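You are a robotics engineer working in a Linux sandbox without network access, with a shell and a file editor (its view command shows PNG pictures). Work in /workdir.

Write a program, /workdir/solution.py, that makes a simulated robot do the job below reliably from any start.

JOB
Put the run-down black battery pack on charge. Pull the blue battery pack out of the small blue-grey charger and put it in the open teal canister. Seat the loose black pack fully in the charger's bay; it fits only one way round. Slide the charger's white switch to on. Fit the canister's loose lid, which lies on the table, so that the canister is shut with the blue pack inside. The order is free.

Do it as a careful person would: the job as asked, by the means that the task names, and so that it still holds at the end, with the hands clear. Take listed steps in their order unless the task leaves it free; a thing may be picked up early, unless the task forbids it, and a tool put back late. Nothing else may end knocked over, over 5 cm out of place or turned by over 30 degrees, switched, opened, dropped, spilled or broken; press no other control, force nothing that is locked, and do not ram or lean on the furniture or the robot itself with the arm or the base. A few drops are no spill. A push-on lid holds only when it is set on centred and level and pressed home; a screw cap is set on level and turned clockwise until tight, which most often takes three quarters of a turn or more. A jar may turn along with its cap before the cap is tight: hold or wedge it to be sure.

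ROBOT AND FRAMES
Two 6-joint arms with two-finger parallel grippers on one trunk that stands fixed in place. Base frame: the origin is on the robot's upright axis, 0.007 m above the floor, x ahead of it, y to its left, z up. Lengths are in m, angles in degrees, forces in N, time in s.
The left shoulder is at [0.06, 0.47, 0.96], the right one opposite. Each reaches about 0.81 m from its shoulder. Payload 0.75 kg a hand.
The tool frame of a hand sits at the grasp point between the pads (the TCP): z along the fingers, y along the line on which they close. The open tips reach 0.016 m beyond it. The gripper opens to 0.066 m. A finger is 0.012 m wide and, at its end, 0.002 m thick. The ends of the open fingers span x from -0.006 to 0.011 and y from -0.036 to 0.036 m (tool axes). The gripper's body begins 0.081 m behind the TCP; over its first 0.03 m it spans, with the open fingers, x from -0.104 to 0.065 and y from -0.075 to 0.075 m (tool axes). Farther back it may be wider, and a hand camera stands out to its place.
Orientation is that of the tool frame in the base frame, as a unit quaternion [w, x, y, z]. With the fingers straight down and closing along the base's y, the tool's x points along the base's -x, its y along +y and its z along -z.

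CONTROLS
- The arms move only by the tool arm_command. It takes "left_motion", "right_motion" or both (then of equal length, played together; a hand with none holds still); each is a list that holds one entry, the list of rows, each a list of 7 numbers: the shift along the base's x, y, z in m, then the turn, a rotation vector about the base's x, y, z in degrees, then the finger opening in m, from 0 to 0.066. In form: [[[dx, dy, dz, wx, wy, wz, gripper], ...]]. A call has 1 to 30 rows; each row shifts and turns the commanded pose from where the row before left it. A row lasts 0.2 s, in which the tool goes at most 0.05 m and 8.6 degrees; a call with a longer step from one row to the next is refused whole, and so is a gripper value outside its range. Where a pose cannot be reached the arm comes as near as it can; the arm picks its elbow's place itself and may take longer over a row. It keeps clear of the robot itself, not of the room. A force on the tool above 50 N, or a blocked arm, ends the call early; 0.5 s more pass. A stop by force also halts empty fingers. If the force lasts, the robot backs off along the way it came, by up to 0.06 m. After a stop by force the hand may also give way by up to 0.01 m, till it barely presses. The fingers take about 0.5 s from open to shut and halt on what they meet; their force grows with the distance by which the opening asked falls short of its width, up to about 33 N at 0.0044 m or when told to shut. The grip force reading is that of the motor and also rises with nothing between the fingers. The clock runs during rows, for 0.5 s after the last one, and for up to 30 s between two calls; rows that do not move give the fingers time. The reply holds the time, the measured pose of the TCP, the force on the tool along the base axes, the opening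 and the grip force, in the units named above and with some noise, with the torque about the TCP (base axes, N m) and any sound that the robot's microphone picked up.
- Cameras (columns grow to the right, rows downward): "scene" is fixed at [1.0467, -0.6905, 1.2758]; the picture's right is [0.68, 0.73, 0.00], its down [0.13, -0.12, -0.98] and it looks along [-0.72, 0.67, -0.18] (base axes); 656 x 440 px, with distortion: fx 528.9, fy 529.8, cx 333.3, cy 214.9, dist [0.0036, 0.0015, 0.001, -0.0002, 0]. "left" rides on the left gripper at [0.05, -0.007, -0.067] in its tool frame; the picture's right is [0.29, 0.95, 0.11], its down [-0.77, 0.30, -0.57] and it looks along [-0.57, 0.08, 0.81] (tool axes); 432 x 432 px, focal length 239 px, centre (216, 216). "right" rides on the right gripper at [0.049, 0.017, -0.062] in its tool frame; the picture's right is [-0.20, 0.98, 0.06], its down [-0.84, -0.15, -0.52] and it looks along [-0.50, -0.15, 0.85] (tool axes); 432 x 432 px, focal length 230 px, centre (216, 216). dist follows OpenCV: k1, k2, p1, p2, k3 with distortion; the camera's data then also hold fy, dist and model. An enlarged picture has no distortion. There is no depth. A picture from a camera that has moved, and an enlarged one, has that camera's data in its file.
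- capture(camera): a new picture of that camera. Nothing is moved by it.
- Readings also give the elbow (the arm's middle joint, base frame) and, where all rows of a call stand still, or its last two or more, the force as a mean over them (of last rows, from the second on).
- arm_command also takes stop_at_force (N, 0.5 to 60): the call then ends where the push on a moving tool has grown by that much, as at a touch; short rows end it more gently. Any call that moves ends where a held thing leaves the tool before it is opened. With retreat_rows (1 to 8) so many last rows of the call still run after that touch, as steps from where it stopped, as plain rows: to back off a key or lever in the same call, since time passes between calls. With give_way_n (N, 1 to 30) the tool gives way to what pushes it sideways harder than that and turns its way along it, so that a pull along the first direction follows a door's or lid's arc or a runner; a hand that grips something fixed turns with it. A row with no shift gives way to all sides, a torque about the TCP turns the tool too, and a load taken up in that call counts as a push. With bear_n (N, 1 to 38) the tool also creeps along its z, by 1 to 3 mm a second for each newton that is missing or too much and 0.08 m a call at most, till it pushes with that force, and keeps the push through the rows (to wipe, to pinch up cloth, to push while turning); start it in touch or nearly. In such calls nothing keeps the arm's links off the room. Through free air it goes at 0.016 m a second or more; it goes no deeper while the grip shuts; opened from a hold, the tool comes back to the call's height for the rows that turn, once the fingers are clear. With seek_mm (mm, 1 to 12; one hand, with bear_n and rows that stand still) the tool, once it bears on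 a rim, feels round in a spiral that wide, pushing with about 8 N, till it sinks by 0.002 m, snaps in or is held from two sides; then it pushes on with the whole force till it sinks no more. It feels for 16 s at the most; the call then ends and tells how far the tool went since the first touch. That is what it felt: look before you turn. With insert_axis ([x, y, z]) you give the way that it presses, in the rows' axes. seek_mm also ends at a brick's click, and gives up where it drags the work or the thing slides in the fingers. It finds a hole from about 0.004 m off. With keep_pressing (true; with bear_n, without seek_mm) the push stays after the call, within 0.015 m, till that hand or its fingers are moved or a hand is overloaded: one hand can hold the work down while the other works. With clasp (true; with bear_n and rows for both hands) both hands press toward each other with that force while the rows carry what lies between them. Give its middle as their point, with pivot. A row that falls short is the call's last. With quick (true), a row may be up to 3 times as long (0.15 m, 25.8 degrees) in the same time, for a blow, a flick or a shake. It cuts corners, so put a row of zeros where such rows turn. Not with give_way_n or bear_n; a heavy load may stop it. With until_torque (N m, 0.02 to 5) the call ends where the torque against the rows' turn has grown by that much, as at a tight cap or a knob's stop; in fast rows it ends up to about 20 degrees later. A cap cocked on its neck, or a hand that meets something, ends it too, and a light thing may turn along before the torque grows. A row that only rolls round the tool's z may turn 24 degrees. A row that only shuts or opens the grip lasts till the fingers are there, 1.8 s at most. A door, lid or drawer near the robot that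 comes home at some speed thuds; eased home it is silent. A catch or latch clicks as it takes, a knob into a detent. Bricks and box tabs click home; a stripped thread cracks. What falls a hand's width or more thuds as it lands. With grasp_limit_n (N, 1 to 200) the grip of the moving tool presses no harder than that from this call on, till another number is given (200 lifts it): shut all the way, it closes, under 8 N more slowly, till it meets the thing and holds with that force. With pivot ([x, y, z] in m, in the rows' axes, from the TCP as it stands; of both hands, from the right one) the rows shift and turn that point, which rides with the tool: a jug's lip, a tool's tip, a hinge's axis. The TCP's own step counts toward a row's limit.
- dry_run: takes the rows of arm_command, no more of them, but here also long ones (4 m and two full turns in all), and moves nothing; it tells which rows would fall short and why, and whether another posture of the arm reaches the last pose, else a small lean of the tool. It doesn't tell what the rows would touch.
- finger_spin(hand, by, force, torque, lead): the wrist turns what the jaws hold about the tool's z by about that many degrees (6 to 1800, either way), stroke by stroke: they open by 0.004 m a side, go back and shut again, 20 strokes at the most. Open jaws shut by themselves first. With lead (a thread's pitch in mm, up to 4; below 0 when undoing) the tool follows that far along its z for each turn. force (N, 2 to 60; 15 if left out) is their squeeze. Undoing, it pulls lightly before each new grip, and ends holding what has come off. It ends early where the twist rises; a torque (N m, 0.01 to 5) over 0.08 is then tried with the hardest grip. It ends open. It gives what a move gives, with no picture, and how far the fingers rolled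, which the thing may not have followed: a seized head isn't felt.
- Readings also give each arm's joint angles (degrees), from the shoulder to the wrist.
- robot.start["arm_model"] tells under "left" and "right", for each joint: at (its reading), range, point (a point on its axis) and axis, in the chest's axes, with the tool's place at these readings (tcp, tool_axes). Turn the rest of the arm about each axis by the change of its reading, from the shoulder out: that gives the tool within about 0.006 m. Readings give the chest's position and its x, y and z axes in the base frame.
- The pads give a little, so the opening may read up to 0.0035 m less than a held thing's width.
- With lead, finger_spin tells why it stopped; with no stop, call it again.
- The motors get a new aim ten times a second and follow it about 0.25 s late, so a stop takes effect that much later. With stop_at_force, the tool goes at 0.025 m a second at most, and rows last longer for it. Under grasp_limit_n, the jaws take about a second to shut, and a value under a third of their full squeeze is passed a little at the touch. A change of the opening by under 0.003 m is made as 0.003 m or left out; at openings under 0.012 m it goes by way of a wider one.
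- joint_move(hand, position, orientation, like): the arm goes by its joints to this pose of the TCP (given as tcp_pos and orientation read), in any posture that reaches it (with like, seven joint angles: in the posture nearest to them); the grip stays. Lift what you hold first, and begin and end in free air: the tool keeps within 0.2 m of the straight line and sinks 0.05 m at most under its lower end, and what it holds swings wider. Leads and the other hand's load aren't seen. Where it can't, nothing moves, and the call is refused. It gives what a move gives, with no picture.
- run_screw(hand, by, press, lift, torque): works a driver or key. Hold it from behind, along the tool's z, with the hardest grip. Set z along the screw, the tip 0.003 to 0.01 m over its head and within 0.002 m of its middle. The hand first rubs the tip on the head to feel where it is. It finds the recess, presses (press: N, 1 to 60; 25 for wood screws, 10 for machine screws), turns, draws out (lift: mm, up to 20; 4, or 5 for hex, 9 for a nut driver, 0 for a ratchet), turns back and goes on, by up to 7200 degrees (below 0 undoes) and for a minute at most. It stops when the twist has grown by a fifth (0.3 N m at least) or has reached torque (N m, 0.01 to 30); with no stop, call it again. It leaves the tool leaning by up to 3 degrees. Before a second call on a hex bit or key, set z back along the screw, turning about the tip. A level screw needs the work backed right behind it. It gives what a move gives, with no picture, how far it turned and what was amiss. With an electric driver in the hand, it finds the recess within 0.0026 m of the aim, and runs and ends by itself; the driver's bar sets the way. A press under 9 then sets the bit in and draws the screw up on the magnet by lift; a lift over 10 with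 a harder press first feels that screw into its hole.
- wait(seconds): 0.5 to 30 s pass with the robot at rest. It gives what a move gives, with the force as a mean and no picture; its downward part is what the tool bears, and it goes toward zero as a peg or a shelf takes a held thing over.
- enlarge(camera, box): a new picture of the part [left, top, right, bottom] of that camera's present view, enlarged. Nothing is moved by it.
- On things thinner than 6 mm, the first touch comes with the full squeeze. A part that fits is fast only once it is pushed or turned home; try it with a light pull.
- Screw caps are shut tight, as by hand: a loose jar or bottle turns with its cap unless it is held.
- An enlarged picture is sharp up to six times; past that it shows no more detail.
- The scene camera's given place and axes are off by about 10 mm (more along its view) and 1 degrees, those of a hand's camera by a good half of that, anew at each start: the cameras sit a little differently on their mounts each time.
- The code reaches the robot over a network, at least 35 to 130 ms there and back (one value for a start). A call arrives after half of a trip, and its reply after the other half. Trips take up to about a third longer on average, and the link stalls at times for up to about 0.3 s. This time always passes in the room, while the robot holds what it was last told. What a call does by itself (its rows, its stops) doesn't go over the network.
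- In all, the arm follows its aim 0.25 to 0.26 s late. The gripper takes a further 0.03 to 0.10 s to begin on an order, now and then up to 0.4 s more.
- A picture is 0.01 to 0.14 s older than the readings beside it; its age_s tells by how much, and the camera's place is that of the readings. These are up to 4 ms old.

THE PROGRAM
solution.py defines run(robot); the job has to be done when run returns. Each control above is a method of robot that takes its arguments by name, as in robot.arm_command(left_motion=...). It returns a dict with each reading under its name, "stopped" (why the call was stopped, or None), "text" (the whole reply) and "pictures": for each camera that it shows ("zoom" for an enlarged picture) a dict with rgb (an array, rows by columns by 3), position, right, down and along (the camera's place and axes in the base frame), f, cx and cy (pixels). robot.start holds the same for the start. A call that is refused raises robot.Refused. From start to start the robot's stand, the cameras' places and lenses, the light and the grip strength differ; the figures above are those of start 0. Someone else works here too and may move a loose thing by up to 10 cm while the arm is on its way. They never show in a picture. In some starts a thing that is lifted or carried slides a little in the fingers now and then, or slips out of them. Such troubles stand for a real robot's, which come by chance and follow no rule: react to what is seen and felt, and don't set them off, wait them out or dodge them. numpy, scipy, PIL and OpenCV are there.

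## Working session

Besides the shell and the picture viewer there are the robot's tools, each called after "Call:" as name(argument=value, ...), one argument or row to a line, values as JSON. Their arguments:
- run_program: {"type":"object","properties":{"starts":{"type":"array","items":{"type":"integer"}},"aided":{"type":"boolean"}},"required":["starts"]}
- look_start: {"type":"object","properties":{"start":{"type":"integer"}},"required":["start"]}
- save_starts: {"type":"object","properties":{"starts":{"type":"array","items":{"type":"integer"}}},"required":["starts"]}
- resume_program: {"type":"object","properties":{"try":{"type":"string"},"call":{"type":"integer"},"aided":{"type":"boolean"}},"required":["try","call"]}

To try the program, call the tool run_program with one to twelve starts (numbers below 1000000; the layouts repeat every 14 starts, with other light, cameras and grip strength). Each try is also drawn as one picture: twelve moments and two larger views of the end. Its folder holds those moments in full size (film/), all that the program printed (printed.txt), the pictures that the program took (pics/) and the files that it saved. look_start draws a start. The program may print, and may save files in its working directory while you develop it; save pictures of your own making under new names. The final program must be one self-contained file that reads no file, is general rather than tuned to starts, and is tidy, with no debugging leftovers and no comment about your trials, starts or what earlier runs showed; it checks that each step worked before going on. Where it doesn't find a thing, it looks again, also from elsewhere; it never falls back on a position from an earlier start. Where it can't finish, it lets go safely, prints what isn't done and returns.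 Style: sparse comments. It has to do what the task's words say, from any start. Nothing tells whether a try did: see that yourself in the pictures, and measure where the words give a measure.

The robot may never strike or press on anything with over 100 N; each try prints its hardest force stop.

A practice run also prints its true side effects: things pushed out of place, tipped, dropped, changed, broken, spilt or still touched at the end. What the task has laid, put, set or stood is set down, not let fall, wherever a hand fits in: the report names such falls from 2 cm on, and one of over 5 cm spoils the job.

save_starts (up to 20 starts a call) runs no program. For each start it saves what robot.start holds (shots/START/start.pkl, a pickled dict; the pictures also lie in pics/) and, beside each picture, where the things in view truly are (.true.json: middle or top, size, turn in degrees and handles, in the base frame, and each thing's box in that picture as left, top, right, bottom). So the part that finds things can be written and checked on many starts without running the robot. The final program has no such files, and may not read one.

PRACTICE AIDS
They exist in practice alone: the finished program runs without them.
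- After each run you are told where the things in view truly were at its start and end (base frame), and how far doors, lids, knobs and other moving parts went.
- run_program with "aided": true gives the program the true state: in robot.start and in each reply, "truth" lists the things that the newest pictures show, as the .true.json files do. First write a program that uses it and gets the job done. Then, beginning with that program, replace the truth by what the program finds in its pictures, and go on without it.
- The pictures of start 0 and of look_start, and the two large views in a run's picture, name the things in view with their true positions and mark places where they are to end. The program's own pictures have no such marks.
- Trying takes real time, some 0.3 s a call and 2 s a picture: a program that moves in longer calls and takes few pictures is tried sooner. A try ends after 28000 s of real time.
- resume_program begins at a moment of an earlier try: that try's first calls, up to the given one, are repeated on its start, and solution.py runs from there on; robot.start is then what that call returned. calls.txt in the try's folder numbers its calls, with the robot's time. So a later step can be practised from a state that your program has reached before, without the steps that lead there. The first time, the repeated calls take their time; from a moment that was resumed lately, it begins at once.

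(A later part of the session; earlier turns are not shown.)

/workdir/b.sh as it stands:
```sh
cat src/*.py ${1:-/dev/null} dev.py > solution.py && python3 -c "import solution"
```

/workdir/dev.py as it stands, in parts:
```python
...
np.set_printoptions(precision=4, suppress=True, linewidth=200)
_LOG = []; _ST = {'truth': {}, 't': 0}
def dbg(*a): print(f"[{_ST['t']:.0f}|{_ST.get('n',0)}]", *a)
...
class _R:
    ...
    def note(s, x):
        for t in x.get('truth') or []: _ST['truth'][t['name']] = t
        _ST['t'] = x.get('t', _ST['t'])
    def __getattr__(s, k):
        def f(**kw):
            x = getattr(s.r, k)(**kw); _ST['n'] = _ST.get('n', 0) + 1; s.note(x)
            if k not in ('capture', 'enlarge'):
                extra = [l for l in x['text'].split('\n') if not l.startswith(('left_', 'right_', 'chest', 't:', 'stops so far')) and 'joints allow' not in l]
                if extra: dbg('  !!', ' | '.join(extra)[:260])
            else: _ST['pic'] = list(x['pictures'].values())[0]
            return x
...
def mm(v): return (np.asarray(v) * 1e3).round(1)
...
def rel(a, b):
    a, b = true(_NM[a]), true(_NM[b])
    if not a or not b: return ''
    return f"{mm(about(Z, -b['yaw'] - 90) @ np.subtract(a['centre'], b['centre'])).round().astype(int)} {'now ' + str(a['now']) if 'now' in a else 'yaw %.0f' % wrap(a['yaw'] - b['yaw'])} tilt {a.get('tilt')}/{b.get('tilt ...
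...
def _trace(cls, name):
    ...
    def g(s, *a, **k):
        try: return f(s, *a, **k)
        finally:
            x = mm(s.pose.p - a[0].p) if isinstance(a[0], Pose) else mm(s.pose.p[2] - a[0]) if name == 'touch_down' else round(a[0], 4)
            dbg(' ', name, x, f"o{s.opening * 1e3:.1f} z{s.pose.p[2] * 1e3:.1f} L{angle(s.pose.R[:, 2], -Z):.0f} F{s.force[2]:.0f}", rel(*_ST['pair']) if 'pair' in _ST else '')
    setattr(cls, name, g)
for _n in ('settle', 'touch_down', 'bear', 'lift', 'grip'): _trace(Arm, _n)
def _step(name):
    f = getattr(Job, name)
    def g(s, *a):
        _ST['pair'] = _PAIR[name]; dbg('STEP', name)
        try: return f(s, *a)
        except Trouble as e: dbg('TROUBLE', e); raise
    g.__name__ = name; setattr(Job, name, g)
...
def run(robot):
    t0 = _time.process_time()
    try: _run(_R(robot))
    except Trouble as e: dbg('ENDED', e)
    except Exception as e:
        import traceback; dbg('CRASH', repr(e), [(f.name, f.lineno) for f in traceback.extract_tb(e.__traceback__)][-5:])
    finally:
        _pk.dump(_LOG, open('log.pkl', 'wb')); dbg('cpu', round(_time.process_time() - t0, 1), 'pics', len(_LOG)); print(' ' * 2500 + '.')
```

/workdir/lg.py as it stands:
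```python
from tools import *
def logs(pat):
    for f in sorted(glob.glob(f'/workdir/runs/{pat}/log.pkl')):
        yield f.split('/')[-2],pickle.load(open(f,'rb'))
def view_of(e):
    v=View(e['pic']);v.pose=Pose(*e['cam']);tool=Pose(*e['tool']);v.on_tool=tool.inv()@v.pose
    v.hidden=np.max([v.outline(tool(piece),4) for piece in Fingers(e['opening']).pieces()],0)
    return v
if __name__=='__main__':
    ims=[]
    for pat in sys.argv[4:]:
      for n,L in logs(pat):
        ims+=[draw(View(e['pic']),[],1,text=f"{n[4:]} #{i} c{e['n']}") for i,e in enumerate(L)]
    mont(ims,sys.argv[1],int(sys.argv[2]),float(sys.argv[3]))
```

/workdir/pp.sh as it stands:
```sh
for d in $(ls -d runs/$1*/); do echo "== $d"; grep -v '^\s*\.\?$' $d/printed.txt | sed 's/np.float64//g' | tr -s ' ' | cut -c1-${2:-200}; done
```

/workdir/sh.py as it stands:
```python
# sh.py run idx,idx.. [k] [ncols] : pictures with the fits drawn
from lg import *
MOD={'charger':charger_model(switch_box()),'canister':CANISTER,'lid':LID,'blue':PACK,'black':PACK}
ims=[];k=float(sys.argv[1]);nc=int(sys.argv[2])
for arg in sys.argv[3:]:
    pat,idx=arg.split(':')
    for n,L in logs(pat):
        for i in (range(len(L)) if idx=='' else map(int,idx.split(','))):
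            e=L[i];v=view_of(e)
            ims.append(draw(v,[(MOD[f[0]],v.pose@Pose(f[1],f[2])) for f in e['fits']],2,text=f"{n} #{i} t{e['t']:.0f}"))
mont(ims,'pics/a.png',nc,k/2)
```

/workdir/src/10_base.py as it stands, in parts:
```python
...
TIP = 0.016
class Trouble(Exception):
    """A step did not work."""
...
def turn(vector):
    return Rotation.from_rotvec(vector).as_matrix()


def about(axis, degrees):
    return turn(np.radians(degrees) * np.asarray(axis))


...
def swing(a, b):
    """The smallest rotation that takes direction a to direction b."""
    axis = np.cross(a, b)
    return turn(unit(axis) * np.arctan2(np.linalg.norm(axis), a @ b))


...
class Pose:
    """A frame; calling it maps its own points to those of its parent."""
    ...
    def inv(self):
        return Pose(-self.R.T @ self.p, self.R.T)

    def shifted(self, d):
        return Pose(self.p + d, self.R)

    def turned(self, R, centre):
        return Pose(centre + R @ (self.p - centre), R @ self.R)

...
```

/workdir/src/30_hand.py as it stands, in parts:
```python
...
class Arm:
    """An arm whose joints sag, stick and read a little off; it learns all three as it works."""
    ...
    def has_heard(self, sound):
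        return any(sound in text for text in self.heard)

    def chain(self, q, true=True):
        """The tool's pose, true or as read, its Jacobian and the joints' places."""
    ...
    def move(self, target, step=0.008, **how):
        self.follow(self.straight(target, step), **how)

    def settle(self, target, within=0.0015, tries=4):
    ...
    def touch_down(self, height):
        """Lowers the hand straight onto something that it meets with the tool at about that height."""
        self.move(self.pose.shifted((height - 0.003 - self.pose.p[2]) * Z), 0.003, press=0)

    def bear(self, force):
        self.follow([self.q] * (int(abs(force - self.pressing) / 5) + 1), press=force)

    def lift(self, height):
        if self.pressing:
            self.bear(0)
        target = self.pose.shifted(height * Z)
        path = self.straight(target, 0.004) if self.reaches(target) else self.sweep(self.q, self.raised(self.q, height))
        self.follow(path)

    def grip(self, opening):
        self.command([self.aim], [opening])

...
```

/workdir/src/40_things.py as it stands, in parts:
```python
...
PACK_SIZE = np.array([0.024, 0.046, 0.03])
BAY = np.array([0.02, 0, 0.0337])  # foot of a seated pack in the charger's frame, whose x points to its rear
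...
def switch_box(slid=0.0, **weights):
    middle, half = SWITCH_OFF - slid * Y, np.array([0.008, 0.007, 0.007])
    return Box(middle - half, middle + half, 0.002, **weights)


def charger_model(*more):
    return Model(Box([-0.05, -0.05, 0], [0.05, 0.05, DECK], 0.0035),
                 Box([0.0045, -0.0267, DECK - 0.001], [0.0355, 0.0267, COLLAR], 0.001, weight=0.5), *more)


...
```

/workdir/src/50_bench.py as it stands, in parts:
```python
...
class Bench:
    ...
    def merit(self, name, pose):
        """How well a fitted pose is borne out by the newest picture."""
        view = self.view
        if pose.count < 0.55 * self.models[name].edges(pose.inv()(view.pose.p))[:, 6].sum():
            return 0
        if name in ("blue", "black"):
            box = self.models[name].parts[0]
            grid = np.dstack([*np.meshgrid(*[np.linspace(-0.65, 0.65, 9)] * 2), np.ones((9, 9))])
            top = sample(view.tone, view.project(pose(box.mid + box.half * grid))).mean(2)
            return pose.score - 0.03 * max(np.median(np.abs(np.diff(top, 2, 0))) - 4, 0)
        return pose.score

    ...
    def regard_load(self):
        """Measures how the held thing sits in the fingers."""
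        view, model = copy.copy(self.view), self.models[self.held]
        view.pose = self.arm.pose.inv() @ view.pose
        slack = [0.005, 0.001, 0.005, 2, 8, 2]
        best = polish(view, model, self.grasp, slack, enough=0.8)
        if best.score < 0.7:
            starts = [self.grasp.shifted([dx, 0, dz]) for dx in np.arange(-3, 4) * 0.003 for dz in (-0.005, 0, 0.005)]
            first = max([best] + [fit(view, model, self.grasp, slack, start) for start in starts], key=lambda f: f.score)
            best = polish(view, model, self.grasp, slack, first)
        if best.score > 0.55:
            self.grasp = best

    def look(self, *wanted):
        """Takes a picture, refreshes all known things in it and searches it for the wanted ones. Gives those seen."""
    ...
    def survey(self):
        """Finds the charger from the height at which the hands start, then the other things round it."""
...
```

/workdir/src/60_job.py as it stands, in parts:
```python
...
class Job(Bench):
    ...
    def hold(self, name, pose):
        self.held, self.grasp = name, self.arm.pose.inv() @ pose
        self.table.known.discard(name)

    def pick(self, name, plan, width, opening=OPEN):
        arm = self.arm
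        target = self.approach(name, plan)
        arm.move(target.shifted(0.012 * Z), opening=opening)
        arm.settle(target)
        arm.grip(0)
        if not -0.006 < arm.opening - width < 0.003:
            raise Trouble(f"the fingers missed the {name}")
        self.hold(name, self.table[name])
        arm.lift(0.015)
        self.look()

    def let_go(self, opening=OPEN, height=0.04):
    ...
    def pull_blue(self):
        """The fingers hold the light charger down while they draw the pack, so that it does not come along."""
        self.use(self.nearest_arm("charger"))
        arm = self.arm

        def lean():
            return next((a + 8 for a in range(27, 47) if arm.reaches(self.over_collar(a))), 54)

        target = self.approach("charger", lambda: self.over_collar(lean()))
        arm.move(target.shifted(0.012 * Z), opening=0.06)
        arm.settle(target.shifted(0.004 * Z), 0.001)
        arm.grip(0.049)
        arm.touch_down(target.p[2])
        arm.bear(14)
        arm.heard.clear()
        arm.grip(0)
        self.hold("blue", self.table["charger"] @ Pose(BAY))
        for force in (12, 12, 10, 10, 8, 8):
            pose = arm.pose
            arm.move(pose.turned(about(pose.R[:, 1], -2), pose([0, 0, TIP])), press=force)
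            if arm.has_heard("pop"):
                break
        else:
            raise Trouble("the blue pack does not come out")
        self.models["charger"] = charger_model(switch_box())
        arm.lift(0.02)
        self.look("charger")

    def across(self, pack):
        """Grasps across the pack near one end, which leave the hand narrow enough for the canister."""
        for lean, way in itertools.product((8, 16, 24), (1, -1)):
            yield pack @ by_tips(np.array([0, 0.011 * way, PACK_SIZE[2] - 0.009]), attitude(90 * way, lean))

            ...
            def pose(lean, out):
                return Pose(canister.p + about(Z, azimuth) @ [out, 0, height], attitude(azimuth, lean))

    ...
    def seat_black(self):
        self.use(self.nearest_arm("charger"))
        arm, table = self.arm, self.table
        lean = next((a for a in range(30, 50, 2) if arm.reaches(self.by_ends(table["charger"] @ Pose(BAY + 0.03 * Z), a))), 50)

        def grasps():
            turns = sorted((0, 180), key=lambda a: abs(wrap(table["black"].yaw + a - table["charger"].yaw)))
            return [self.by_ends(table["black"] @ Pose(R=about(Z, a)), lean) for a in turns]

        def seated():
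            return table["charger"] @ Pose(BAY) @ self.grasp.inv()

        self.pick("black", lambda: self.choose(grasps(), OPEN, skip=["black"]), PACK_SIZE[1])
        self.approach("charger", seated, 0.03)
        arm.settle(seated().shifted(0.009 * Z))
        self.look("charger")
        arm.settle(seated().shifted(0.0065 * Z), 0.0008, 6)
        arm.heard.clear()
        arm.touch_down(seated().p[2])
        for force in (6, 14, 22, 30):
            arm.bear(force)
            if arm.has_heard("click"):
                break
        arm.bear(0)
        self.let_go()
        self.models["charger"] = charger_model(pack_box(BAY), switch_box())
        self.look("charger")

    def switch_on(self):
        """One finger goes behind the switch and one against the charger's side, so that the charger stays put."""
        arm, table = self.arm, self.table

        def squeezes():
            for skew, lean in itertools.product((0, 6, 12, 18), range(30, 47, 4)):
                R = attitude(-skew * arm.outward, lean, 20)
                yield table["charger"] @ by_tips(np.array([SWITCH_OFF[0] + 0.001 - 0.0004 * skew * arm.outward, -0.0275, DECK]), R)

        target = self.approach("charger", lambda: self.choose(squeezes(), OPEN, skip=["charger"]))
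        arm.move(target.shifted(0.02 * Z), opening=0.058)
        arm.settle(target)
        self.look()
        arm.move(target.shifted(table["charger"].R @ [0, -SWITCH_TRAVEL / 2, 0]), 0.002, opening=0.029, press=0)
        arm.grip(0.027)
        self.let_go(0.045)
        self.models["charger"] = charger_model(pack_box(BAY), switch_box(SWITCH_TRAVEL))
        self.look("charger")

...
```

```bash
cd /workdir && python3 sh.py 1.3 3 019_start15:3,4,6 019_start14:7,8,11
```

```text
(no output)
```

View /workdir/pics/a.png

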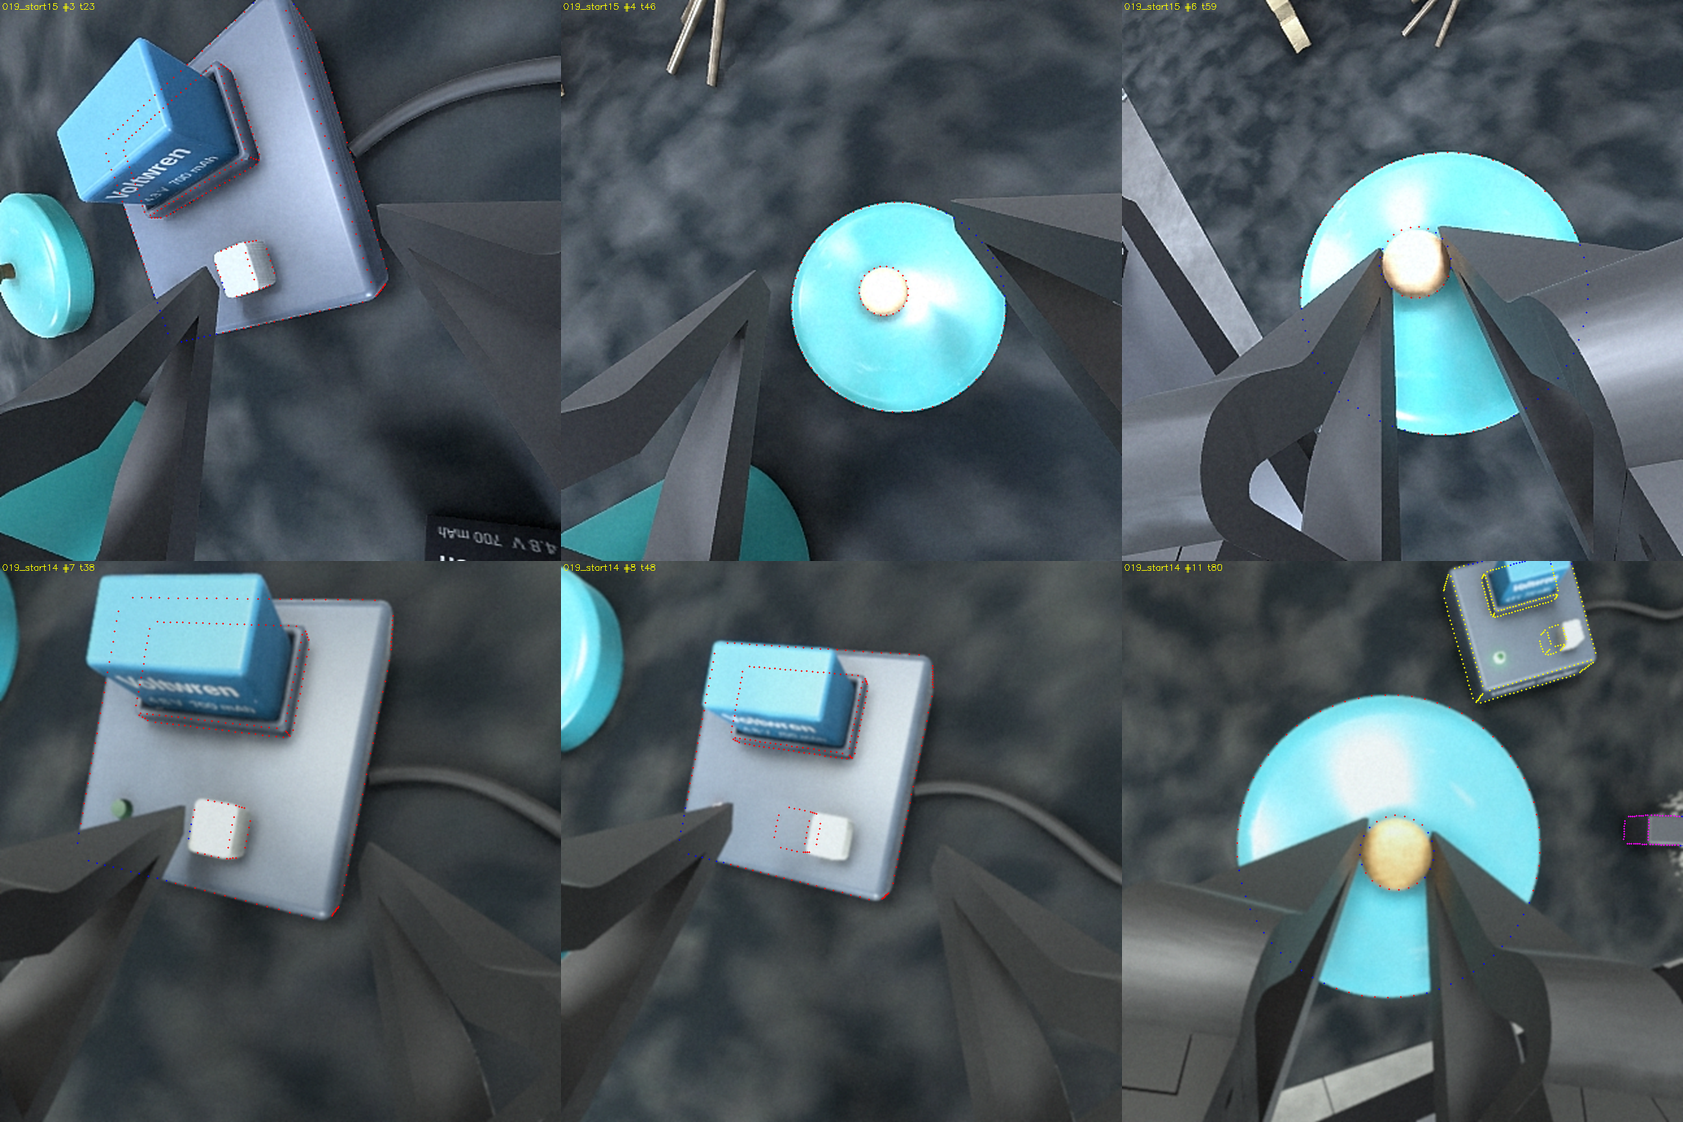

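```bash
cd /workdir
python3 - <<'E'
s=open('dev.py').read()
s=s.replace("""rel(*_ST['pair']) if 'pair' in _ST else '')
""","""rel(*_ST['pair']) if 'pair' in _ST else '')
            if name in ('bear', 'touch_down'): _CAL.append(dict(name=name, f=s.pressing, q=s.q, aim=s.aim, way=s.way, sag=s.sag.copy(), fr=s.friction.copy(), J=s.chain(s.q, False)[1], w=np.r_[s.force, _ST['x'][s.side + '_torque']], pair=_ST.get('pair'), p=s.pose.p))
""")
s=s.replace("_LOG = [];","_LOG = []; _CAL = [];").replace("_ST['t'] = x.get('t', _ST['t'])","_ST['t'] = x.get('t', _ST['t']); _ST['x'] = x")
s=s.replace("_pk.dump(_LOG, open('log.pkl', 'wb'));","_pk.dump(_LOG, open('log.pkl', 'wb')); _pk.dump(_CAL, open('cal.pkl', 'wb'));")
open('dev.py','w').write(s)
s=open('src/60_job.py').read()
s=s.replace("""0.002, opening=0.029, press=0)
        arm.grip(0.027)
""","""0.002, opening=0.037, press=0)
        for opening in (0.0335, 0.03):
            if not arm.has_heard("click"):
                arm.grip(opening)
""").replace("""        self.look()
        arm.move(target.shifted(table["charger"].R""","""        arm.heard.clear()
        arm.move(target.shifted(table["charger"].R""")
s=s.replace("for force in (6, 14, 22, 30):","for force in (5, 10, 15, 20):")
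open('src/60_job.py','w').write(s)
s=open('src/50_bench.py').read()
s=s.replace("if pose.count < 0.55 *","if pose.count < (0.3 if self.held else 0.55) *")
s=s.replace("slack = [0.005, 0.001, 0.005, 2, 8, 2]","slack = [0.003, 0.001, 0.003, 2, 8, 2]")
open('src/50_bench.py','w').write(s)
E
cat > main.py <<'E'
def run(robot):
    job = Job(robot); job.survey()
    for step in (job.pull_blue, job.stow_blue, job.switch_on, job.seat_black):
        step()
E
./b.sh main.py
```

```text
(no output)
```

Call:
run_program(
  starts=[15,14],
  aided=true,
)

```text
start 15: the program ran to its end; ended at 47 s after 20 calls; force stops 0; side effects: charger was pushed out of place; spare battery is still touched; charger is still touched; picture: runs/020_start15/film.png
truly, at the start (base frame, m): battery charger middle [0.59, -0.219, 0.911], turned -96.0 degrees; blue battery pack middle [0.61, -0.221, 0.941], turned -96.0 degrees; canister middle [0.468, -0.045, 0.96], turned -96.0 degrees; black battery pack middle [0.423, -0.259, 0.907], turned -95.0 degrees; charger bay top [0.61, -0.221, 0.926], turned -96.0 degrees; charger switch middle [0.56, -0.228, 0.929], slid to 0.0 (shut 0.0, open 0.014); wooden word sign middle [0.642, 0.509, 0.943], turned -109.0 degrees; battery charger cord middle [0.553, -0.43, 0.904]
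truly, at the end (base frame, m): battery charger middle [0.449, -0.219, 0.936], turned -78.0 degrees; blue battery pack middle [0.484, -0.212, 0.95], turned -80.0 degrees; canister middle [0.468, -0.045, 0.96], turned -96.0 degrees; black battery pack middle [0.422, -0.259, 0.907], turned -92.0 degrees; charger bay top [0.474, -0.214, 0.937], turned -78.0 degrees; charger switch middle [0.44, -0.233, 0.967], slid to 0.0 (shut 0.0, open 0.014); battery charger cord middle [0.501, -0.431, 0.92]; lid middle [0.639, -0.028, 0.914], turned -87.0 degrees; bookend middle [0.834, -0.271, 0.97], turned -101.0 degrees; wooden word sign middle [0.642, 0.509, 0.943], turned -109.0 degrees
truly, parts that move: charger switch slides from 0 (shut) to 14 (open) mm: 0 at the start, 0 to 0 on the way, 0 at the end; pig spring turns from -25 (shut) to 25 (open) degrees: -0 at the start, -0 to -0 on the way, -0 at the end; yellow pig body turns from -22 (shut) to 22 (open) degrees: 0 at the start, 0 to 0 on the way, 0 at the end
                                                                                                                                                                                                                                                                                                                                                                                                                                                                                                                                                                                                                                                                                                                                                                                                                                                                                                                                                                                                                                                                                                                                                                                                                                                                                                                                                                                                                          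                                                                                                                                                                                                                                                                                                                                                                                                                                                                                                                                                                                                                                                                                                                                                                                                                                                                                                                                                                                                                                                                                                                                                                        .

start 14: the program ran to its end; ended at 167 s after 95 calls; force stops 0; side effects: none; picture: runs/020_start14/film.png
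truly, at the start (base frame, m): battery charger middle [0.597, 0.165, 0.912], turned -95.0 degrees; blue battery pack middle [0.617, 0.164, 0.941], turned -95.0 degrees; canister middle [0.471, 0.337, 0.96], turned -95.0 degrees; black battery pack middle [0.389, 0.108, 0.908], turned -112.0 degrees; charger bay top [0.617, 0.164, 0.927], turned -95.0 degrees; charger switch middle [0.568, 0.156, 0.93], slid to 0.0 (shut 0.0, open 0.014)
truly, at the end (base frame, m): battery charger middle [0.569, 0.174, 0.912], turned -93.0 degrees; canister middle [0.465, 0.336, 0.96], turned -99.0 degrees; black battery pack middle [0.588, 0.176, 0.944], turned -92.0 degrees; charger bay top [0.589, 0.173, 0.927], turned -93.0 degrees; charger switch middle [0.54, 0.15, 0.93], slid to 0.014 (shut 0.0, open 0.014); lid middle [0.653, 0.352, 0.915], turned -110.0 degrees; pen pot middle [0.775, 0.274, 0.946], turned 83.0 degrees; battery charger cord middle [0.556, -0.042, 0.905]; succulent middle [0.734, -0.016, 0.948], turned 112.0 degrees; battery charger plug middle [0.619, -0.158, 0.933], turned -95.0 degrees
truly, parts that move: charger switch slides from 0 (shut) to 14 (open) mm: 0 at the start, 0 to 14 on the way, 14 at the end
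                                                                                                                                                                                                                                                                                                                                                                                                                                                                                                                                                                                                                                                                                                                                                                                                                                                                                                                                                                                                                                                                                                                                                                                                                                                                                                                                                                                                                                                                                                                                                                                                                                                                                                                                                                                                                                                                                                                                                                                                                                                                                                                                                                                                                                                                                                                                                                                                                                                                                                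                                                                                                  .
```

```bash
cd /workdir && ./pp.sh 020 200
```

```text
== runs/020_start14/
[11|4] look#0 charger : charg 0.89/2[2 0 1]
[11|5] look#1 canister,lid,black : charg 0.89/1[ 2 -1 1] lid 0.97/1[ 0 -3 4] black 0.82/1[ 1 -1 6]
[11|6] look#2 canister : charg 0.89/1[ 1 -1 6] lid 0.96/0[ 0 -3 6] black 0.83/1[ 1 -1 7]
[19|8] look#3 canister : charg 0.89/1[-3 -2 9] black 0.92/3[ 0 -1 7]
[22|10] look#4 canister : charg 0.86/1[ 0 -3 6] black 0.90/5[1 0 6]
[26|12] look#5 canister : charg 0.88/6[0 3 7] black 0.75/3[2 1 5] canis 0.96/0[ 1 -1 5]
[26|12] STEP pull_blue
[33|14] look#6 charger : charg 0.90/4[4 0 2]
[39|19] settle [-0.2 1.5 -5.1] o59.8 z940.3 L35 F-0 [20 1 29] yaw 0 tilt 0/0 @[597 165 912]
[41|20] grip 0.049 o52.0 z940.4 L35 F0 [20 1 29] yaw 0 tilt 0/0 @[597 166 912]
[42|21] touch_down -1.0 o52.0 z940.4 L35 F1 [20 1 29] yaw 0 tilt 0/0 @[597 166 912]
[44|22] bear 14 o52.0 z940.5 L34 F13 [19 0 29] yaw 0 tilt 0/0 @[595 167 912]
[45|23] grip 0 o52.0 z940.5 L34 F14 [20 1 29] yaw 0 tilt 0/0 @[594 167 912]
[52|29] !! heard: pop
[53|30] bear 0 o41.5 z941.4 L19 F0 [20 0 31] yaw -2 tilt 1/0 @[579 172 912]
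[54|31] lift 0.02 o41.8 z949.8 L19 F-7 [19 2 39] yaw -2 tilt 1/0 @[575 175 912]
[54|32] look#7 charger : HELD 0.89 d[-1.7 -0. -2.9] r[-1. 2.7 1. ] tilt 13/1 charg 0.90/0[ 4 -1 2]
[54|32] STEP stow_blue
[63|34] settle [0.1 1.2 2.5] o41.8 z912.6 L32 F6 [ -4 -175 -50] yaw -5 tilt 12/0 @[471 337 960]
[65|35] touch_down 7.5 o41.8 z909.6 L33 F17 [ -1 -176 -51] yaw -6 tilt 5/0 @[471 337 960]
[66|36] grip 0.066 o62.6 z910.0 L33 F19 [ 0 -176 -52] yaw -6 tilt 0/0 @[471 337 960]
[70|37] lift 0.04 o66.0 z949.0 L33 F-10 [ 0 -176 -52] yaw -6 tilt 0/0 @[471 337 960]
[74|39] look#8 blue : blue 0.98/2[ 5 -4 2]
[77|41] settle [ 0.6 -0.6 -1.1] o45.2 z930.5 L8 F6 [ 0 -176 -52] yaw -6 tilt 0/0 @[471 337 960]
[78|42] grip 0 o22.8 z930.0 L8 F3 [ 0 -176 -52] yaw -6 tilt 0/0 @[471 337 960]
[80|43] lift 0.015 o22.8 z942.8 L8 F-9 [ 0 -175 -39] yaw -6 tilt 1/0 @[471 337 960]
[80|44] look#9 : HELD 0.97 d[ 1.1 0.5 -1.1] r[ 0.4 -1. 0.2] tilt 1/1
[89|47] look#10 canister : HELD 0.94 d[-0.9 -0.1 1.6] r[-0.1 0.1 -0.1] tilt 5/5 canis 0.99/0[ 3 -1 2] charg 0.77/3[2 0 2] black 0.79/3[4 0 2]
[91|48] settle [1.1 0.2 1.1] o22.8 z1088.4 L14 F8 [-17 0 107] yaw -88 tilt 5/0 @[471 337 960]
[98|53] settle [-0.7 0.1 -0.1] o22.8 z983.1 L14 F-3 [8 0 1] yaw -88 tilt 5/0 @[471 337 960]
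[102|55] grip 0.028 o26.5 z965.0 L14 F-2 [ 9 3 -48] yaw -85 tilt 0/0 @[464 337 960]
[109|57] grip 0.066 o66.0 z1087.6 L14 F-6 [ 8 3 -48] yaw -85 tilt 0/0 @[465 336 960]
[109|58] look#11 canister : canis 0.99/8[9 0 2] black 0.80/4[4 0 2]
[109|58] STEP switch_on
[116|60] look#12 charger : charg 0.91/2[4 0 1]
[119|62] settle [-0.1 0.5 2. ] o58.1 z938.0 L35 F6 [-28 -12 18] now 0.0 tilt None/0 @[569 173 912]
[120|63] !! heard: click
[122|64] grip 0.045 o44.9 z936.3 L36 F0 [-28 -26 18] now 0.014 tilt None/0 @[569 174 912]
[125|65] lift 0.04 o44.9 z971.3 L36 F-10 [-28 -26 18] now 0.014 tilt None/0 @[569 174 912]
[127|66] grip 0.066 o66.0 z971.2 L36 F1 [-28 -26 18] now 0.014 tilt None/0 @[569 174 912]
[127|67] look#13 charger : charg 0.75/4[4 0 0]
[127|67] STEP seat_black
[133|69] look#14 black : black 0.92/18[ 4 0 -1]
[138|73] settle [ 0.1 -0.5 -1.5] o66.0 z916.5 L30 F6 [-176 -75 -4] yaw -19 tilt 0/0 @[569 174 912]
[140|74] grip 0 o44.9 z916.2 L30 F7 [-176 -74 -4] yaw -19 tilt 0/0 @[569 174 912]
[141|75] lift 0.015 o44.9 z929.8 L30 F-11 [-175 -74 10] yaw -19 tilt 0/0 @[569 174 912]
[141|76] look#15 : HELD 0.88 d[-1. 0. 2.9] r[-0.2 2. 0. ] tilt 2/0
[145|78] look#16 charger : HELD 0.90 d[-0.7 0. 2.5] r[-0.2 0.9 -0.2] tilt 1/2 charg 0.92/4[ 4 -1 -1]
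[147|79] settle [-0.3 -0.3 -0.3] o44.9 z964.3 L27 F7 [20 0 45] yaw 0 tilt 3/0 @[569 174 912]
[147|80] look#17 charger : HELD 0.98 d[-0.6 0.1 -0.1] r[-0.2 -0.6 -0.2] tilt 1/3 charg 0.93/0[ 4 -1 -1]
[153|86] settle [-0.8 0.4 -0.3] o44.9 z961.8 L28 F-9 [20 0 43] yaw 1 tilt 2/0 @[569 174 912]
[155|87] touch_down -2.7 o44.9 z953.0 L28 F8 [21 1 34] yaw 1 tilt 2/0 @[569 174 912]
[156|88] bear 5 o44.9 z952.9 L28 F13 [21 2 34] yaw 1 tilt 2/0 @[569 174 912]
[158|89] bear 10 o44.9 z952.7 L28 F14 [20 2 34] yaw 1 tilt 3/0 @[569 174 912]
[159|90] bear 15 o44.9 z952.4 L27 F26 [19 2 33] yaw 0 tilt 3/0 @[569 174 912]
[160|91] bear 20 o44.9 z952.0 L27 F26 [19 3 33] yaw 0 tilt 3/0 @[569 174 912]
[162|92] bear 0 o44.9 z951.8 L28 F12 [19 3 33] yaw 1 tilt 3/0 @[569 174 912]
[164|93] grip 0.066 o66.0 z951.7 L27 F-3 [19 3 32] yaw 1 tilt 5/0 @[569 174 912]
[167|94] lift 0.04 o66.0 z990.3 L27 F-10 [19 3 32] yaw 1 tilt 5/0 @[569 174 912]
[167|95] look#18 charger : charg 0.80/5[ 4 -1 -2]
[167|95] cpu 11.9 pics 19
== runs/020_start15/
[10|4] look#0 charger : charg 0.92/1[ 1 0 -2]
[10|5] look#1 canister,lid,black : charg 0.93/0[ 1 1 -1] canis 0.99/0[-6 -4 2] lid 0.95/0[-7 1 1] black 0.96/0[ 1 -6 0]
[10|5] STEP pull_blue
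[19|7] look#2 charger : charg 0.95/4[1 0 4]
[23|9] settle [-0.4 -0.1 0.7] o59.0 z947.7 L35 F-1 [20 0 30] yaw 0 tilt 0/0 @[ 590 -219 911]
[24|10] grip 0.049 o49.0 z948.7 L35 F1 [20 0 30] yaw 0 tilt 0/0 @[ 590 -219 911]
[25|11] touch_down -0.5 o49.0 z942.5 L35 F7 [20 0 30] yaw 0 tilt 0/0 @[ 590 -219 911]
[27|12] bear 14 o49.7 z941.5 L35 F21 [19 0 30] yaw 0 tilt 0/0 @[ 590 -219 911]
[32|13] grip 0 o47.2 z941.5 L35 F20 [20 0 30] yaw 0 tilt 0/0 @[ 589 -220 911]
[34|14] !! heard: pop
[35|15] bear 0 o45.5 z942.3 L32 F0 [20 -1 31] yaw -3 tilt 1/0 @[ 588 -220 911]
[37|16] lift 0.02 o45.4 z955.9 L31 F-11 [19 -1 32] yaw -2 tilt 2/3 @[ 590 -223 923]
[37|17] look#3 charger : HELD 0.90 d[-1.2 0.1 0.4] r[-0.2 0.9 1.1] tilt 2/2 charg 0.89/150 REJECTED charg 0.89/150 REJECTED
[37|17] STEP stow_blue
[47|20] settle [ 8.7 0.2 29.3] o41.9 z943.9 L37 F37 [ 33 -164 -10] yaw 16 tilt 37/0 @[468 -45 960]
[47|20] TROUBLE something is in the hand's way
[47|20] ENDED something is in the hand's way
[47|20] cpu 6.5 pics 4
```

```bash
cd /workdir
python3 - <<'E'
s=open('dev.py').read()
s=s.replace("def _step(name):","""_mv = Arm.move
def _mv2(s, t, *a, **k):
    _mv(s, t, *a, **k); _ST['mv'] = _ST.get('mv', '') + str(mm(s.pose.p - t.p).round().astype(int))
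Arm.move = _mv2
def _step(name):""")
s=s.replace("""        try: return f(s, *a, **k)
        finally:
            x = mm(s.pose.p - a[0].p) if""","""        _ST['mv'] = ''
        try: return f(s, *a, **k)
        finally:
            x = f"{_ST['mv']} s{np.degrees(s.sag[1]):.2f} f{np.degrees(s.friction[1]):.2f}" if""")
open('dev.py','w').write(s)
s=open('src/60_job.py').read()
a=s.index("        arm.settle(target.shifted(0.004 * Z), 0.001)"); b=s.index("    def across(")
s=s[:a]+'''        arm.settle(target.shifted(0.006 * Z), 0.002)
        arm.grip(0)
        width = arm.opening
        arm.grip(width + 0.0035)
        arm.touch_down(target.p[2])
        arm.bear(12)
        arm.heard.clear()
        arm.grip(0)
        self.hold("blue", self.table["charger"] @ Pose(BAY))
        for force in (12, 12, 10, 10, 8, 8):
            pose = arm.pose
            arm.move(pose.turned(about(pose.R[:, 1], -2), pose([0, 0, TIP])), press=force)
            if arm.has_heard("pop"):
                break
        else:
            raise Trouble("the blue pack does not come out")
        arm.bear(0)
        pack = arm.pose @ self.grasp
        self.hold("blue", pack.turned(swing(pack.R[:, 2], Z), pack([0.011, 0, 0.016])))
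        self.models["charger"] = charger_model(switch_box())
        arm.lift(0.02)
        if "charger" not in self.look("charger"):
            raise Trouble("the charger came along")

'''+s[b:]
a=s.index("        arm.settle(seated().shifted(0.009 * Z))"); b=s.index("        for force in (5, 10, 15, 20):\n            arm.bear(force)\n            if arm.has_heard(\"click\")")
s=s[:a]+'''        arm.settle(seated().shifted(0.012 * Z), 0.003)
        self.look("charger")
        charger = table["charger"]
        toward = np.array([-1, np.sign(charger.inv()(arm.shoulder)[1]), 0])
        corner, slide = charger(BAY + toward * PACK_SIZE / 2), charger.R @ toward * 0.0025
        tilted = seated().turned(turn(charger.R @ np.radians([-5 * toward[1], -7, 0])), corner)
        arm.settle(tilted.shifted(0.007 * Z - slide))
        arm.heard.clear()
        arm.touch_down(tilted.p[2] + 0.001)
        arm.move(tilted.shifted(slide + (arm.pose.p[2] - tilted.p[2]) * Z), 0.0015, press=2)
        arm.bear(2)
        arm.move(seated().shifted(0.6 * slide + (arm.pose.p[2] - tilted.p[2]) * Z), 0.0015, press=2)
        arm.bear(2)
'''+s[b:]
open('src/60_job.py','w').write(s)
E
cat > main.py <<'E'
def run(robot):
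    job = Job(robot); job.survey()
    for step in (job.pull_blue, job.stow_blue, job.seat_black):
        step()
E
./b.sh main.py
```

```text
(no output)
```

Call:
run_program(
  starts=[15,14],
  aided=true,
)

```text
start 15: the program ran to its end; ended at 36 s after 20 calls; force stops 0; side effects: charger is still touched; spare battery is still touched; picture: runs/021_start15/film.png
truly, at the start (base frame, m): battery charger middle [0.59, -0.219, 0.911], turned -96.0 degrees; blue battery pack middle [0.61, -0.221, 0.941], turned -96.0 degrees; canister middle [0.468, -0.045, 0.96], turned -96.0 degrees; black battery pack middle [0.423, -0.259, 0.907], turned -95.0 degrees; charger bay top [0.61, -0.221, 0.926], turned -96.0 degrees; charger switch middle [0.56, -0.228, 0.929], slid to 0.0 (shut 0.0, open 0.014); wooden word sign middle [0.642, 0.509, 0.943], turned -109.0 degrees; battery charger cord middle [0.553, -0.43, 0.904]
truly, at the end (base frame, m): battery charger middle [0.586, -0.22, 0.911], turned -95.0 degrees; blue battery pack middle [0.606, -0.221, 0.941], turned -95.0 degrees; canister middle [0.468, -0.045, 0.96], turned -96.0 degrees; black battery pack middle [0.423, -0.259, 0.907], turned -95.0 degrees; charger bay top [0.606, -0.221, 0.926], turned -95.0 degrees; charger switch middle [0.557, -0.229, 0.929], slid to 0.0 (shut 0.0, open 0.014); lid middle [0.639, -0.028, 0.914], turned -87.0 degrees; bookend middle [0.834, -0.271, 0.97], turned -101.0 degrees; battery charger cord middle [0.552, -0.431, 0.904]; yellow flying pig middle [0.959, -0.001, 0.93], turned -136.0 degrees; wooden word sign middle [0.642, 0.509, 0.943], turned -109.0 degrees; pig spring middle [0.959, -0.002, 1.006], turned to -0.0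 degrees (shut -25.0, open 25.0); yellow pig body middle [0.958, -0.003, 1.085], turned to 0.0 degrees (shut -22.0, open 22.0)
truly, parts that move: charger switch slides from 0 (shut) to 14 (open) mm: 0 at the start, 0 to 0 on the way, 0 at the end; pig spring turns from -25 (shut) to 25 (open) degrees: -0 at the start, -0 to -0 on the way, -0 at the end; yellow pig body turns from -22 (shut) to 22 (open) degrees: 0 at the start, 0 to 0 on the way, 0 at the end
                                                                                                                                                                                                                                                                                                                                                                                                                                                                                                                                                                                                                                                                                                                                                                                                                                                                                                                                                                                                                                                                                                                                                                                                                                                                                                                                                                                                                                                                                                                                                                                                                                                                                                                                                                                                                                                                                                                                                                                                           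                                                                                                                                                                                                                                                                                                                                                                                                                                                                                                                                                                                       .

start 14: the program ran to its end; ended at 154 s after 83 calls; force stops 0; side effects: none; picture: runs/021_start14/film.png
truly, at the start (base frame, m): battery charger middle [0.597, 0.165, 0.912], turned -95.0 degrees; blue battery pack middle [0.617, 0.164, 0.941], turned -95.0 degrees; canister middle [0.471, 0.337, 0.96], turned -95.0 degrees; black battery pack middle [0.389, 0.108, 0.908], turned -112.0 degrees; charger bay top [0.617, 0.164, 0.927], turned -95.0 degrees; charger switch middle [0.568, 0.156, 0.93], slid to 0.0 (shut 0.0, open 0.014)
truly, at the end (base frame, m): battery charger middle [0.597, 0.166, 0.912], turned -94.0 degrees; canister middle [0.466, 0.336, 0.96], turned -97.0 degrees; black battery pack middle [0.616, 0.166, 0.944], turned -94.0 degrees; charger bay top [0.617, 0.165, 0.927], turned -94.0 degrees; charger switch middle [0.568, 0.156, 0.93], slid to 0.0 (shut 0.0, open 0.014); pen pot middle [0.775, 0.274, 0.946], turned 83.0 degrees; lid middle [0.653, 0.352, 0.915], turned -110.0 degrees; succulent middle [0.734, -0.016, 0.948], turned 112.0 degrees; battery charger cord middle [0.566, -0.046, 0.905]; battery charger plug middle [0.619, -0.158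, 0.933], turned -95.0 degrees
truly, parts that move: charger switch slides from 0 (shut) to 14 (open) mm: 0 at the start, 0 to 0 on the way, 0 at the end
                                                                                                                                                                                                                                                                                                                                                                                                                                                                                                                                                                                                                                                                                                                                                                                                                                                                                                                                                                                                                                                                                                                                                                                                                                                                                                                                                                                                                                                                                                                                                                                                                                                                                                                                                                                                                                                                                                                                                                                                                                                                                                                                                                                                                                                                                                                                    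                                                                                                                                                                                                                                                              .
```

```bash
cd /workdir && ./pp.sh 021 200 | grep -v "look#[0-5] "
```

```text
== runs/021_start14/
[27|13] look#6 black : canis 0.97/0[0 1 6] charg 0.89/3[0 5 5] black 0.80/0[4 4 5]
[27|13] STEP pull_blue
[34|15] look#7 charger : charg 0.89/7[5 1 0]
[38|18] settle [ 0 -1 3][0 0 0] s-1.36 f1.05 o59.8 z945.8 L35 F2 [20 1 29] yaw 0 tilt 0/0 @[597 165 912]
[39|19] grip 0 o42.2 z945.8 L35 F2 [20 0 29] yaw 0 tilt 0/0 @[597 166 912]
[41|20] grip 0.0457 o46.2 z946.3 L35 F4 [20 0 29] yaw 0 tilt 0/0 @[597 166 912]
[43|21] touch_down -0.2 o46.2 z939.1 L36 F15 [20 0 29] yaw 0 tilt 0/0 @[597 166 912]
[44|22] bear 12 o46.2 z939.3 L35 F15 [20 0 29] yaw 0 tilt 0/0 @[597 166 912]
[45|23] grip 0 o41.5 z938.9 L35 F14 [20 0 29] yaw 0 tilt 0/0 @[595 167 912]
[47|25] !! heard: pop
[49|26] bear 0 o41.8 z939.8 L30 F-2 [21 0 31] yaw -1 tilt 3/0 @[597 166 912]
[51|27] lift 0.02 o41.8 z953.5 L30 F-8 [21 2 45] yaw -1 tilt 3/0 @[598 165 912]
[51|28] look#8 charger : HELD 0.87 d[ 1.8 -0.1 -1.4] r[ 0.2 0.4 -0. ] tilt 0/3 charg 0.94/6[4 1 0]
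[51|28] STEP stow_blue
[59|30] settle [1 0 3] s-1.25 f1.01 o41.8 z912.0 L30 F6 [ 18 -179 -46] yaw -4 tilt 3/0 @[471 337 960]
[60|31] touch_down 8.9 o41.8 z909.7 L30 F21 [ 18 -180 -48] yaw -4 tilt 3/0 @[471 337 960]
[63|32] grip 0.066 o66.0 z909.9 L30 F1 [ 17 -181 -52] yaw -4 tilt 0/0 @[471 337 960]
[66|33] lift 0.04 o66.0 z947.8 L30 F-9 [ 17 -181 -52] yaw -4 tilt 0/0 @[471 337 960]
[71|35] look#9 blue : blue 0.97/3[ 6 -3 1]
[75|38] settle [-2 2 -3][ 0 0 -1] s-1.70 f1.09 o44.5 z930.0 L8 F-4 [ 17 -181 -52] yaw -4 tilt 0/0 @[471 337 960]
[77|39] grip 0 o23.1 z932.5 L8 F0 [ 18 -181 -51] yaw -4 tilt 0/0 @[471 337 960]
[78|40] lift 0.015 o23.1 z945.1 L8 F-10 [ 16 -182 -38] yaw -4 tilt 0/0 @[471 337 960]
[78|41] look#10 : HELD 0.97 d[ 0.7 0.8 -2.1] r[ 0.2 -0.7 0.3] tilt 1/0
[87|44] look#11 canister : HELD 0.95 d[-0.8 0.1 1.4] r[-0.2 0. -0.2] tilt 5/6 canis 0.99/1[5 1 1] black 0.77/2[6 1 1]
[90|46] settle [2 0 4][ 0 -1 3] s-1.19 f1.02 o23.1 z1091.5 L15 F8 [-18 -2 107] yaw -88 tilt 7/0 @[471 337 960]
[95|48] settle [ 0 1 -1] s-0.89 f1.03 o23.1 z983.3 L14 F3 [ 9 2 -1] yaw -87 tilt 6/0 @[471 337 960]
[99|50] grip 0.028 o27.9 z964.1 L14 F-2 [ 9 3 -48] yaw -87 tilt 0/0 @[465 336 960]
[106|52] grip 0.066 o66.0 z1087.8 L14 F-6 [ 8 3 -48] yaw -87 tilt 0/0 @[466 336 960]
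[106|53] look#12 canister : canis 0.99/8[10 1 1] black 0.79/1[7 1 1]
[106|53] STEP seat_black
[112|55] look#13 black : 
[116|57] look#14 black : black 0.92/6[10 1 1]
[119|59] look#15 black : black 0.92/4[ 7 -1 1]
[122|61] settle [1 0 0] s-1.16 f1.01 o66.0 z920.5 L30 F8 [-226 -2 -4] yaw -19 tilt 0/0 @[598 165 912]
[124|62] grip 0 o44.9 z920.4 L30 F6 [-226 -2 -4] yaw -19 tilt 0/0 @[598 165 912]
[125|63] lift 0.015 o44.9 z937.0 L30 F-11 [-225 -3 12] yaw -19 tilt 0/0 @[598 165 912]
[125|64] look#16 : HELD 0.98 d[ 0.3 0. -0.4] r[ 0.3 -0.6 -0.2] tilt 0/0
[131|66] look#17 charger : HELD 0.93 d[-0.9 -0. 2.2] r[-0.2 0.9 0.1] tilt 1/0 charg 0.95/3[5 0 1]
[132|67] settle [-1 1 -2] s-1.00 f1.02 o44.9 z966.4 L30 F7 [19 0 42] yaw 0 tilt 1/0 @[598 165 912]
[132|68] look#18 charger : HELD 0.86 d[-0.3 -0. 0.5] r[-0.2 0.6 0.2] tilt 0/1 charg 0.93/1[6 0 1]
[135|70] settle [ 0 0 -7][1 0 0] s-1.80 f1.10 o44.9 z965.9 L36 F2 [21 0 42] yaw 0 tilt 8/0 @[598 165 912]
[136|71] touch_down 0.4 o44.9 z960.8 L37 F7 [22 0 37] yaw 0 tilt 8/0 @[598 165 912]
[139|73] bear 2 o44.9 z960.7 L36 F3 [16 4 37] yaw 0 tilt 8/0 @[597 166 912]
[143|75] bear 2 o44.9 z958.2 L29 F-5 [19 0 34] yaw 0 tilt 1/0 @[597 166 912]
[144|76] bear 5 o44.9 z958.2 L29 F8 [19 0 34] yaw 0 tilt 1/0 @[597 166 912]
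[145|77] bear 10 o44.9 z958.2 L29 F10 [19 0 34] yaw 0 tilt 1/0 @[597 166 912]
[146|78] bear 15 o44.9 z958.1 L28 F11 [18 0 34] yaw 0 tilt 1/0 @[597 166 912]
[147|79] bear 20 o44.9 z958.2 L28 F18 [15 1 34] yaw 0 tilt 2/0 @[597 166 912]
[149|80] bear 0 o44.9 z962.7 L28 F-2 [16 0 38] yaw 0 tilt 2/0 @[597 166 912]
[151|81] grip 0.066 o66.0 z963.2 L28 F4 [19 1 32] yaw 0 tilt 11/0 @[597 166 912]
[154|82] lift 0.04 o66.0 z1006.7 L29 F-9 [19 1 32] yaw 0 tilt 11/0 @[597 166 912]
[154|83] look#19 charger : charg 0.94/8[ 6 -2 0]
[154|83] cpu 12.5 pics 20
== runs/021_start15/
[10|5] STEP pull_blue
[23|9] settle [0 0 0] s-1.69 f1.19 o59.0 z949.8 L35 F5 [20 0 30] yaw 0 tilt 0/0 @[ 590 -219 911]
[24|10] grip 0 o42.1 z949.2 L35 F5 [20 0 30] yaw 0 tilt 0/0 @[ 590 -219 911]
[26|11] grip 0.0456 o45.2 z948.8 L35 F2 [20 0 30] yaw 0 tilt 0/0 @[ 590 -219 911]
[27|12] touch_down -0.4 o45.4 z942.9 L35 F7 [20 0 30] yaw 0 tilt 0/0 @[ 590 -219 911]
[28|13] bear 12 o45.2 z942.7 L35 F17 [20 0 30] yaw 0 tilt 0/0 @[ 590 -219 911]
[30|14] grip 0 o42.1 z942.7 L35 F17 [20 0 30] yaw 0 tilt 0/0 @[ 589 -219 911]
[36|20] TROUBLE the blue pack does not come out
[36|20] ENDED the blue pack does not come out
[36|20] cpu 5.3 pics 3
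```

```bash
cd /workdir
python3 - <<'E'
import pickle,glob,numpy as np
np.set_printoptions(precision=2,suppress=True,linewidth=200)
A=[];B=[]
for f in sorted(glob.glob('runs/02[01]*/cal.pkl')):
    print(f)
    for c in pickle.load(open(f,'rb')):
        tau=-c['J'].T@c['w']; e=c['aim']-c['q']; A.append(e);B.append(tau)
        if c['f']>=10: print(c['name'][:5],c['f'],'w',c['w'][:3].round(),'way',c['way'][[1,2,4]],'e',np.degrees(e)[[1,2,4]],'tau',tau[[1,2,4]],'Fz/j',(-tau/c['J'][2])[[1,2,4]].round(),'elb',round(np.degrees(c['q'][2])))
A=np.array(A);B=np.array(B)
for j in range(6):
    k=np.polyfit(A[:,j],B[:,j],1);print(j,k,'zero at deg',np.degrees(-k[1]/k[0]).round(2),'res deg',np.degrees(np.std(B[:,j]-np.polyval(k,A[:,j]))/k[0]).round(2))
E
```

```text
runs/020_start14/cal.pkl
bear 14 w [ 30. -18.  13.] way [-1.  1. -1.] e [-0.08  0.89  1.4 ] tau [ 9.2  12.09  7.4 ] Fz/j [14. 31. 86.] elb 51
bear 10 w [ 1.  1. 14.] way [ 1.  1. -1.] e [1.05 0.71 1.04] tau [8.91 5.84 1.58] Fz/j [15. 16. 25.] elb 58
bear 15 w [ 26. -19.  26.] way [ 1.  1. -1.] e [1.8  0.97 1.72] tau [15.92 16.34  7.62] Fz/j [ 27.  45. 121.] elb 59
bear 20 w [ 21. -13.  26.] way [ 1.  1. -1.] e [2.42 1.47 2.31] tau [16.6  15.55  6.93] Fz/j [ 28.  42. 110.] elb 59
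runs/020_start15/cal.pkl
bear 14 w [19. 10. 21.] way [ 1.  1. -1.] e [1.39 1.45 1.06] tau [13.84 13.4   5.7 ] Fz/j [23. 35. 75.] elb 65
runs/021_start14/cal.pkl
bear 12 w [ 2. -1. 15.] way [ 1.  1. -1.] e [1.46 1.28 1.38] tau [10.36  6.88  2.1 ] Fz/j [16. 17. 24.] elb 51
bear 10 w [ 2. -1. 10.] way [ 1. -1.  1.] e [ 0.82 -0.54  1.35] tau [6.88 4.66 1.49] Fz/j [11. 12. 20.] elb 48
bear 15 w [-6.  6. 11.] way [ 1. -1.  1.] e [1.3  0.47 1.21] tau [ 7.38  3.12 -0.28] Fz/j [12.  8. -4.] elb 48
bear 20 w [ 6. -1. 18.] way [ 1. -1.  1.] e [2.27 0.48 1.87] tau [12.05  8.5   2.96] Fz/j [19. 23. 41.] elb 48
runs/021_start15/cal.pkl
bear 12 w [13.  5. 17.] way [ 1.  1. -1.] e [1.11 1.3  0.92] tau [11.2  10.04  4.  ] Fz/j [18. 26. 52.] elb 64
0 [196.36   0.08] zero at deg -0.02 res deg 0.26
1 [206.16   5.68] zero at deg -1.58 res deg 0.86
2 [233.39   3.93] zero at deg -0.97 res deg 1.22
3 [59.7   0.24] zero at deg -0.23 res deg 0.27
4 [125.45   0.67] zero at deg -0.31 res deg 1.27
5 [14.77  0.04] zero at deg -0.16 res deg 0.31<stdin>:8: RuntimeWarning: divide by zero encountered in divide
```

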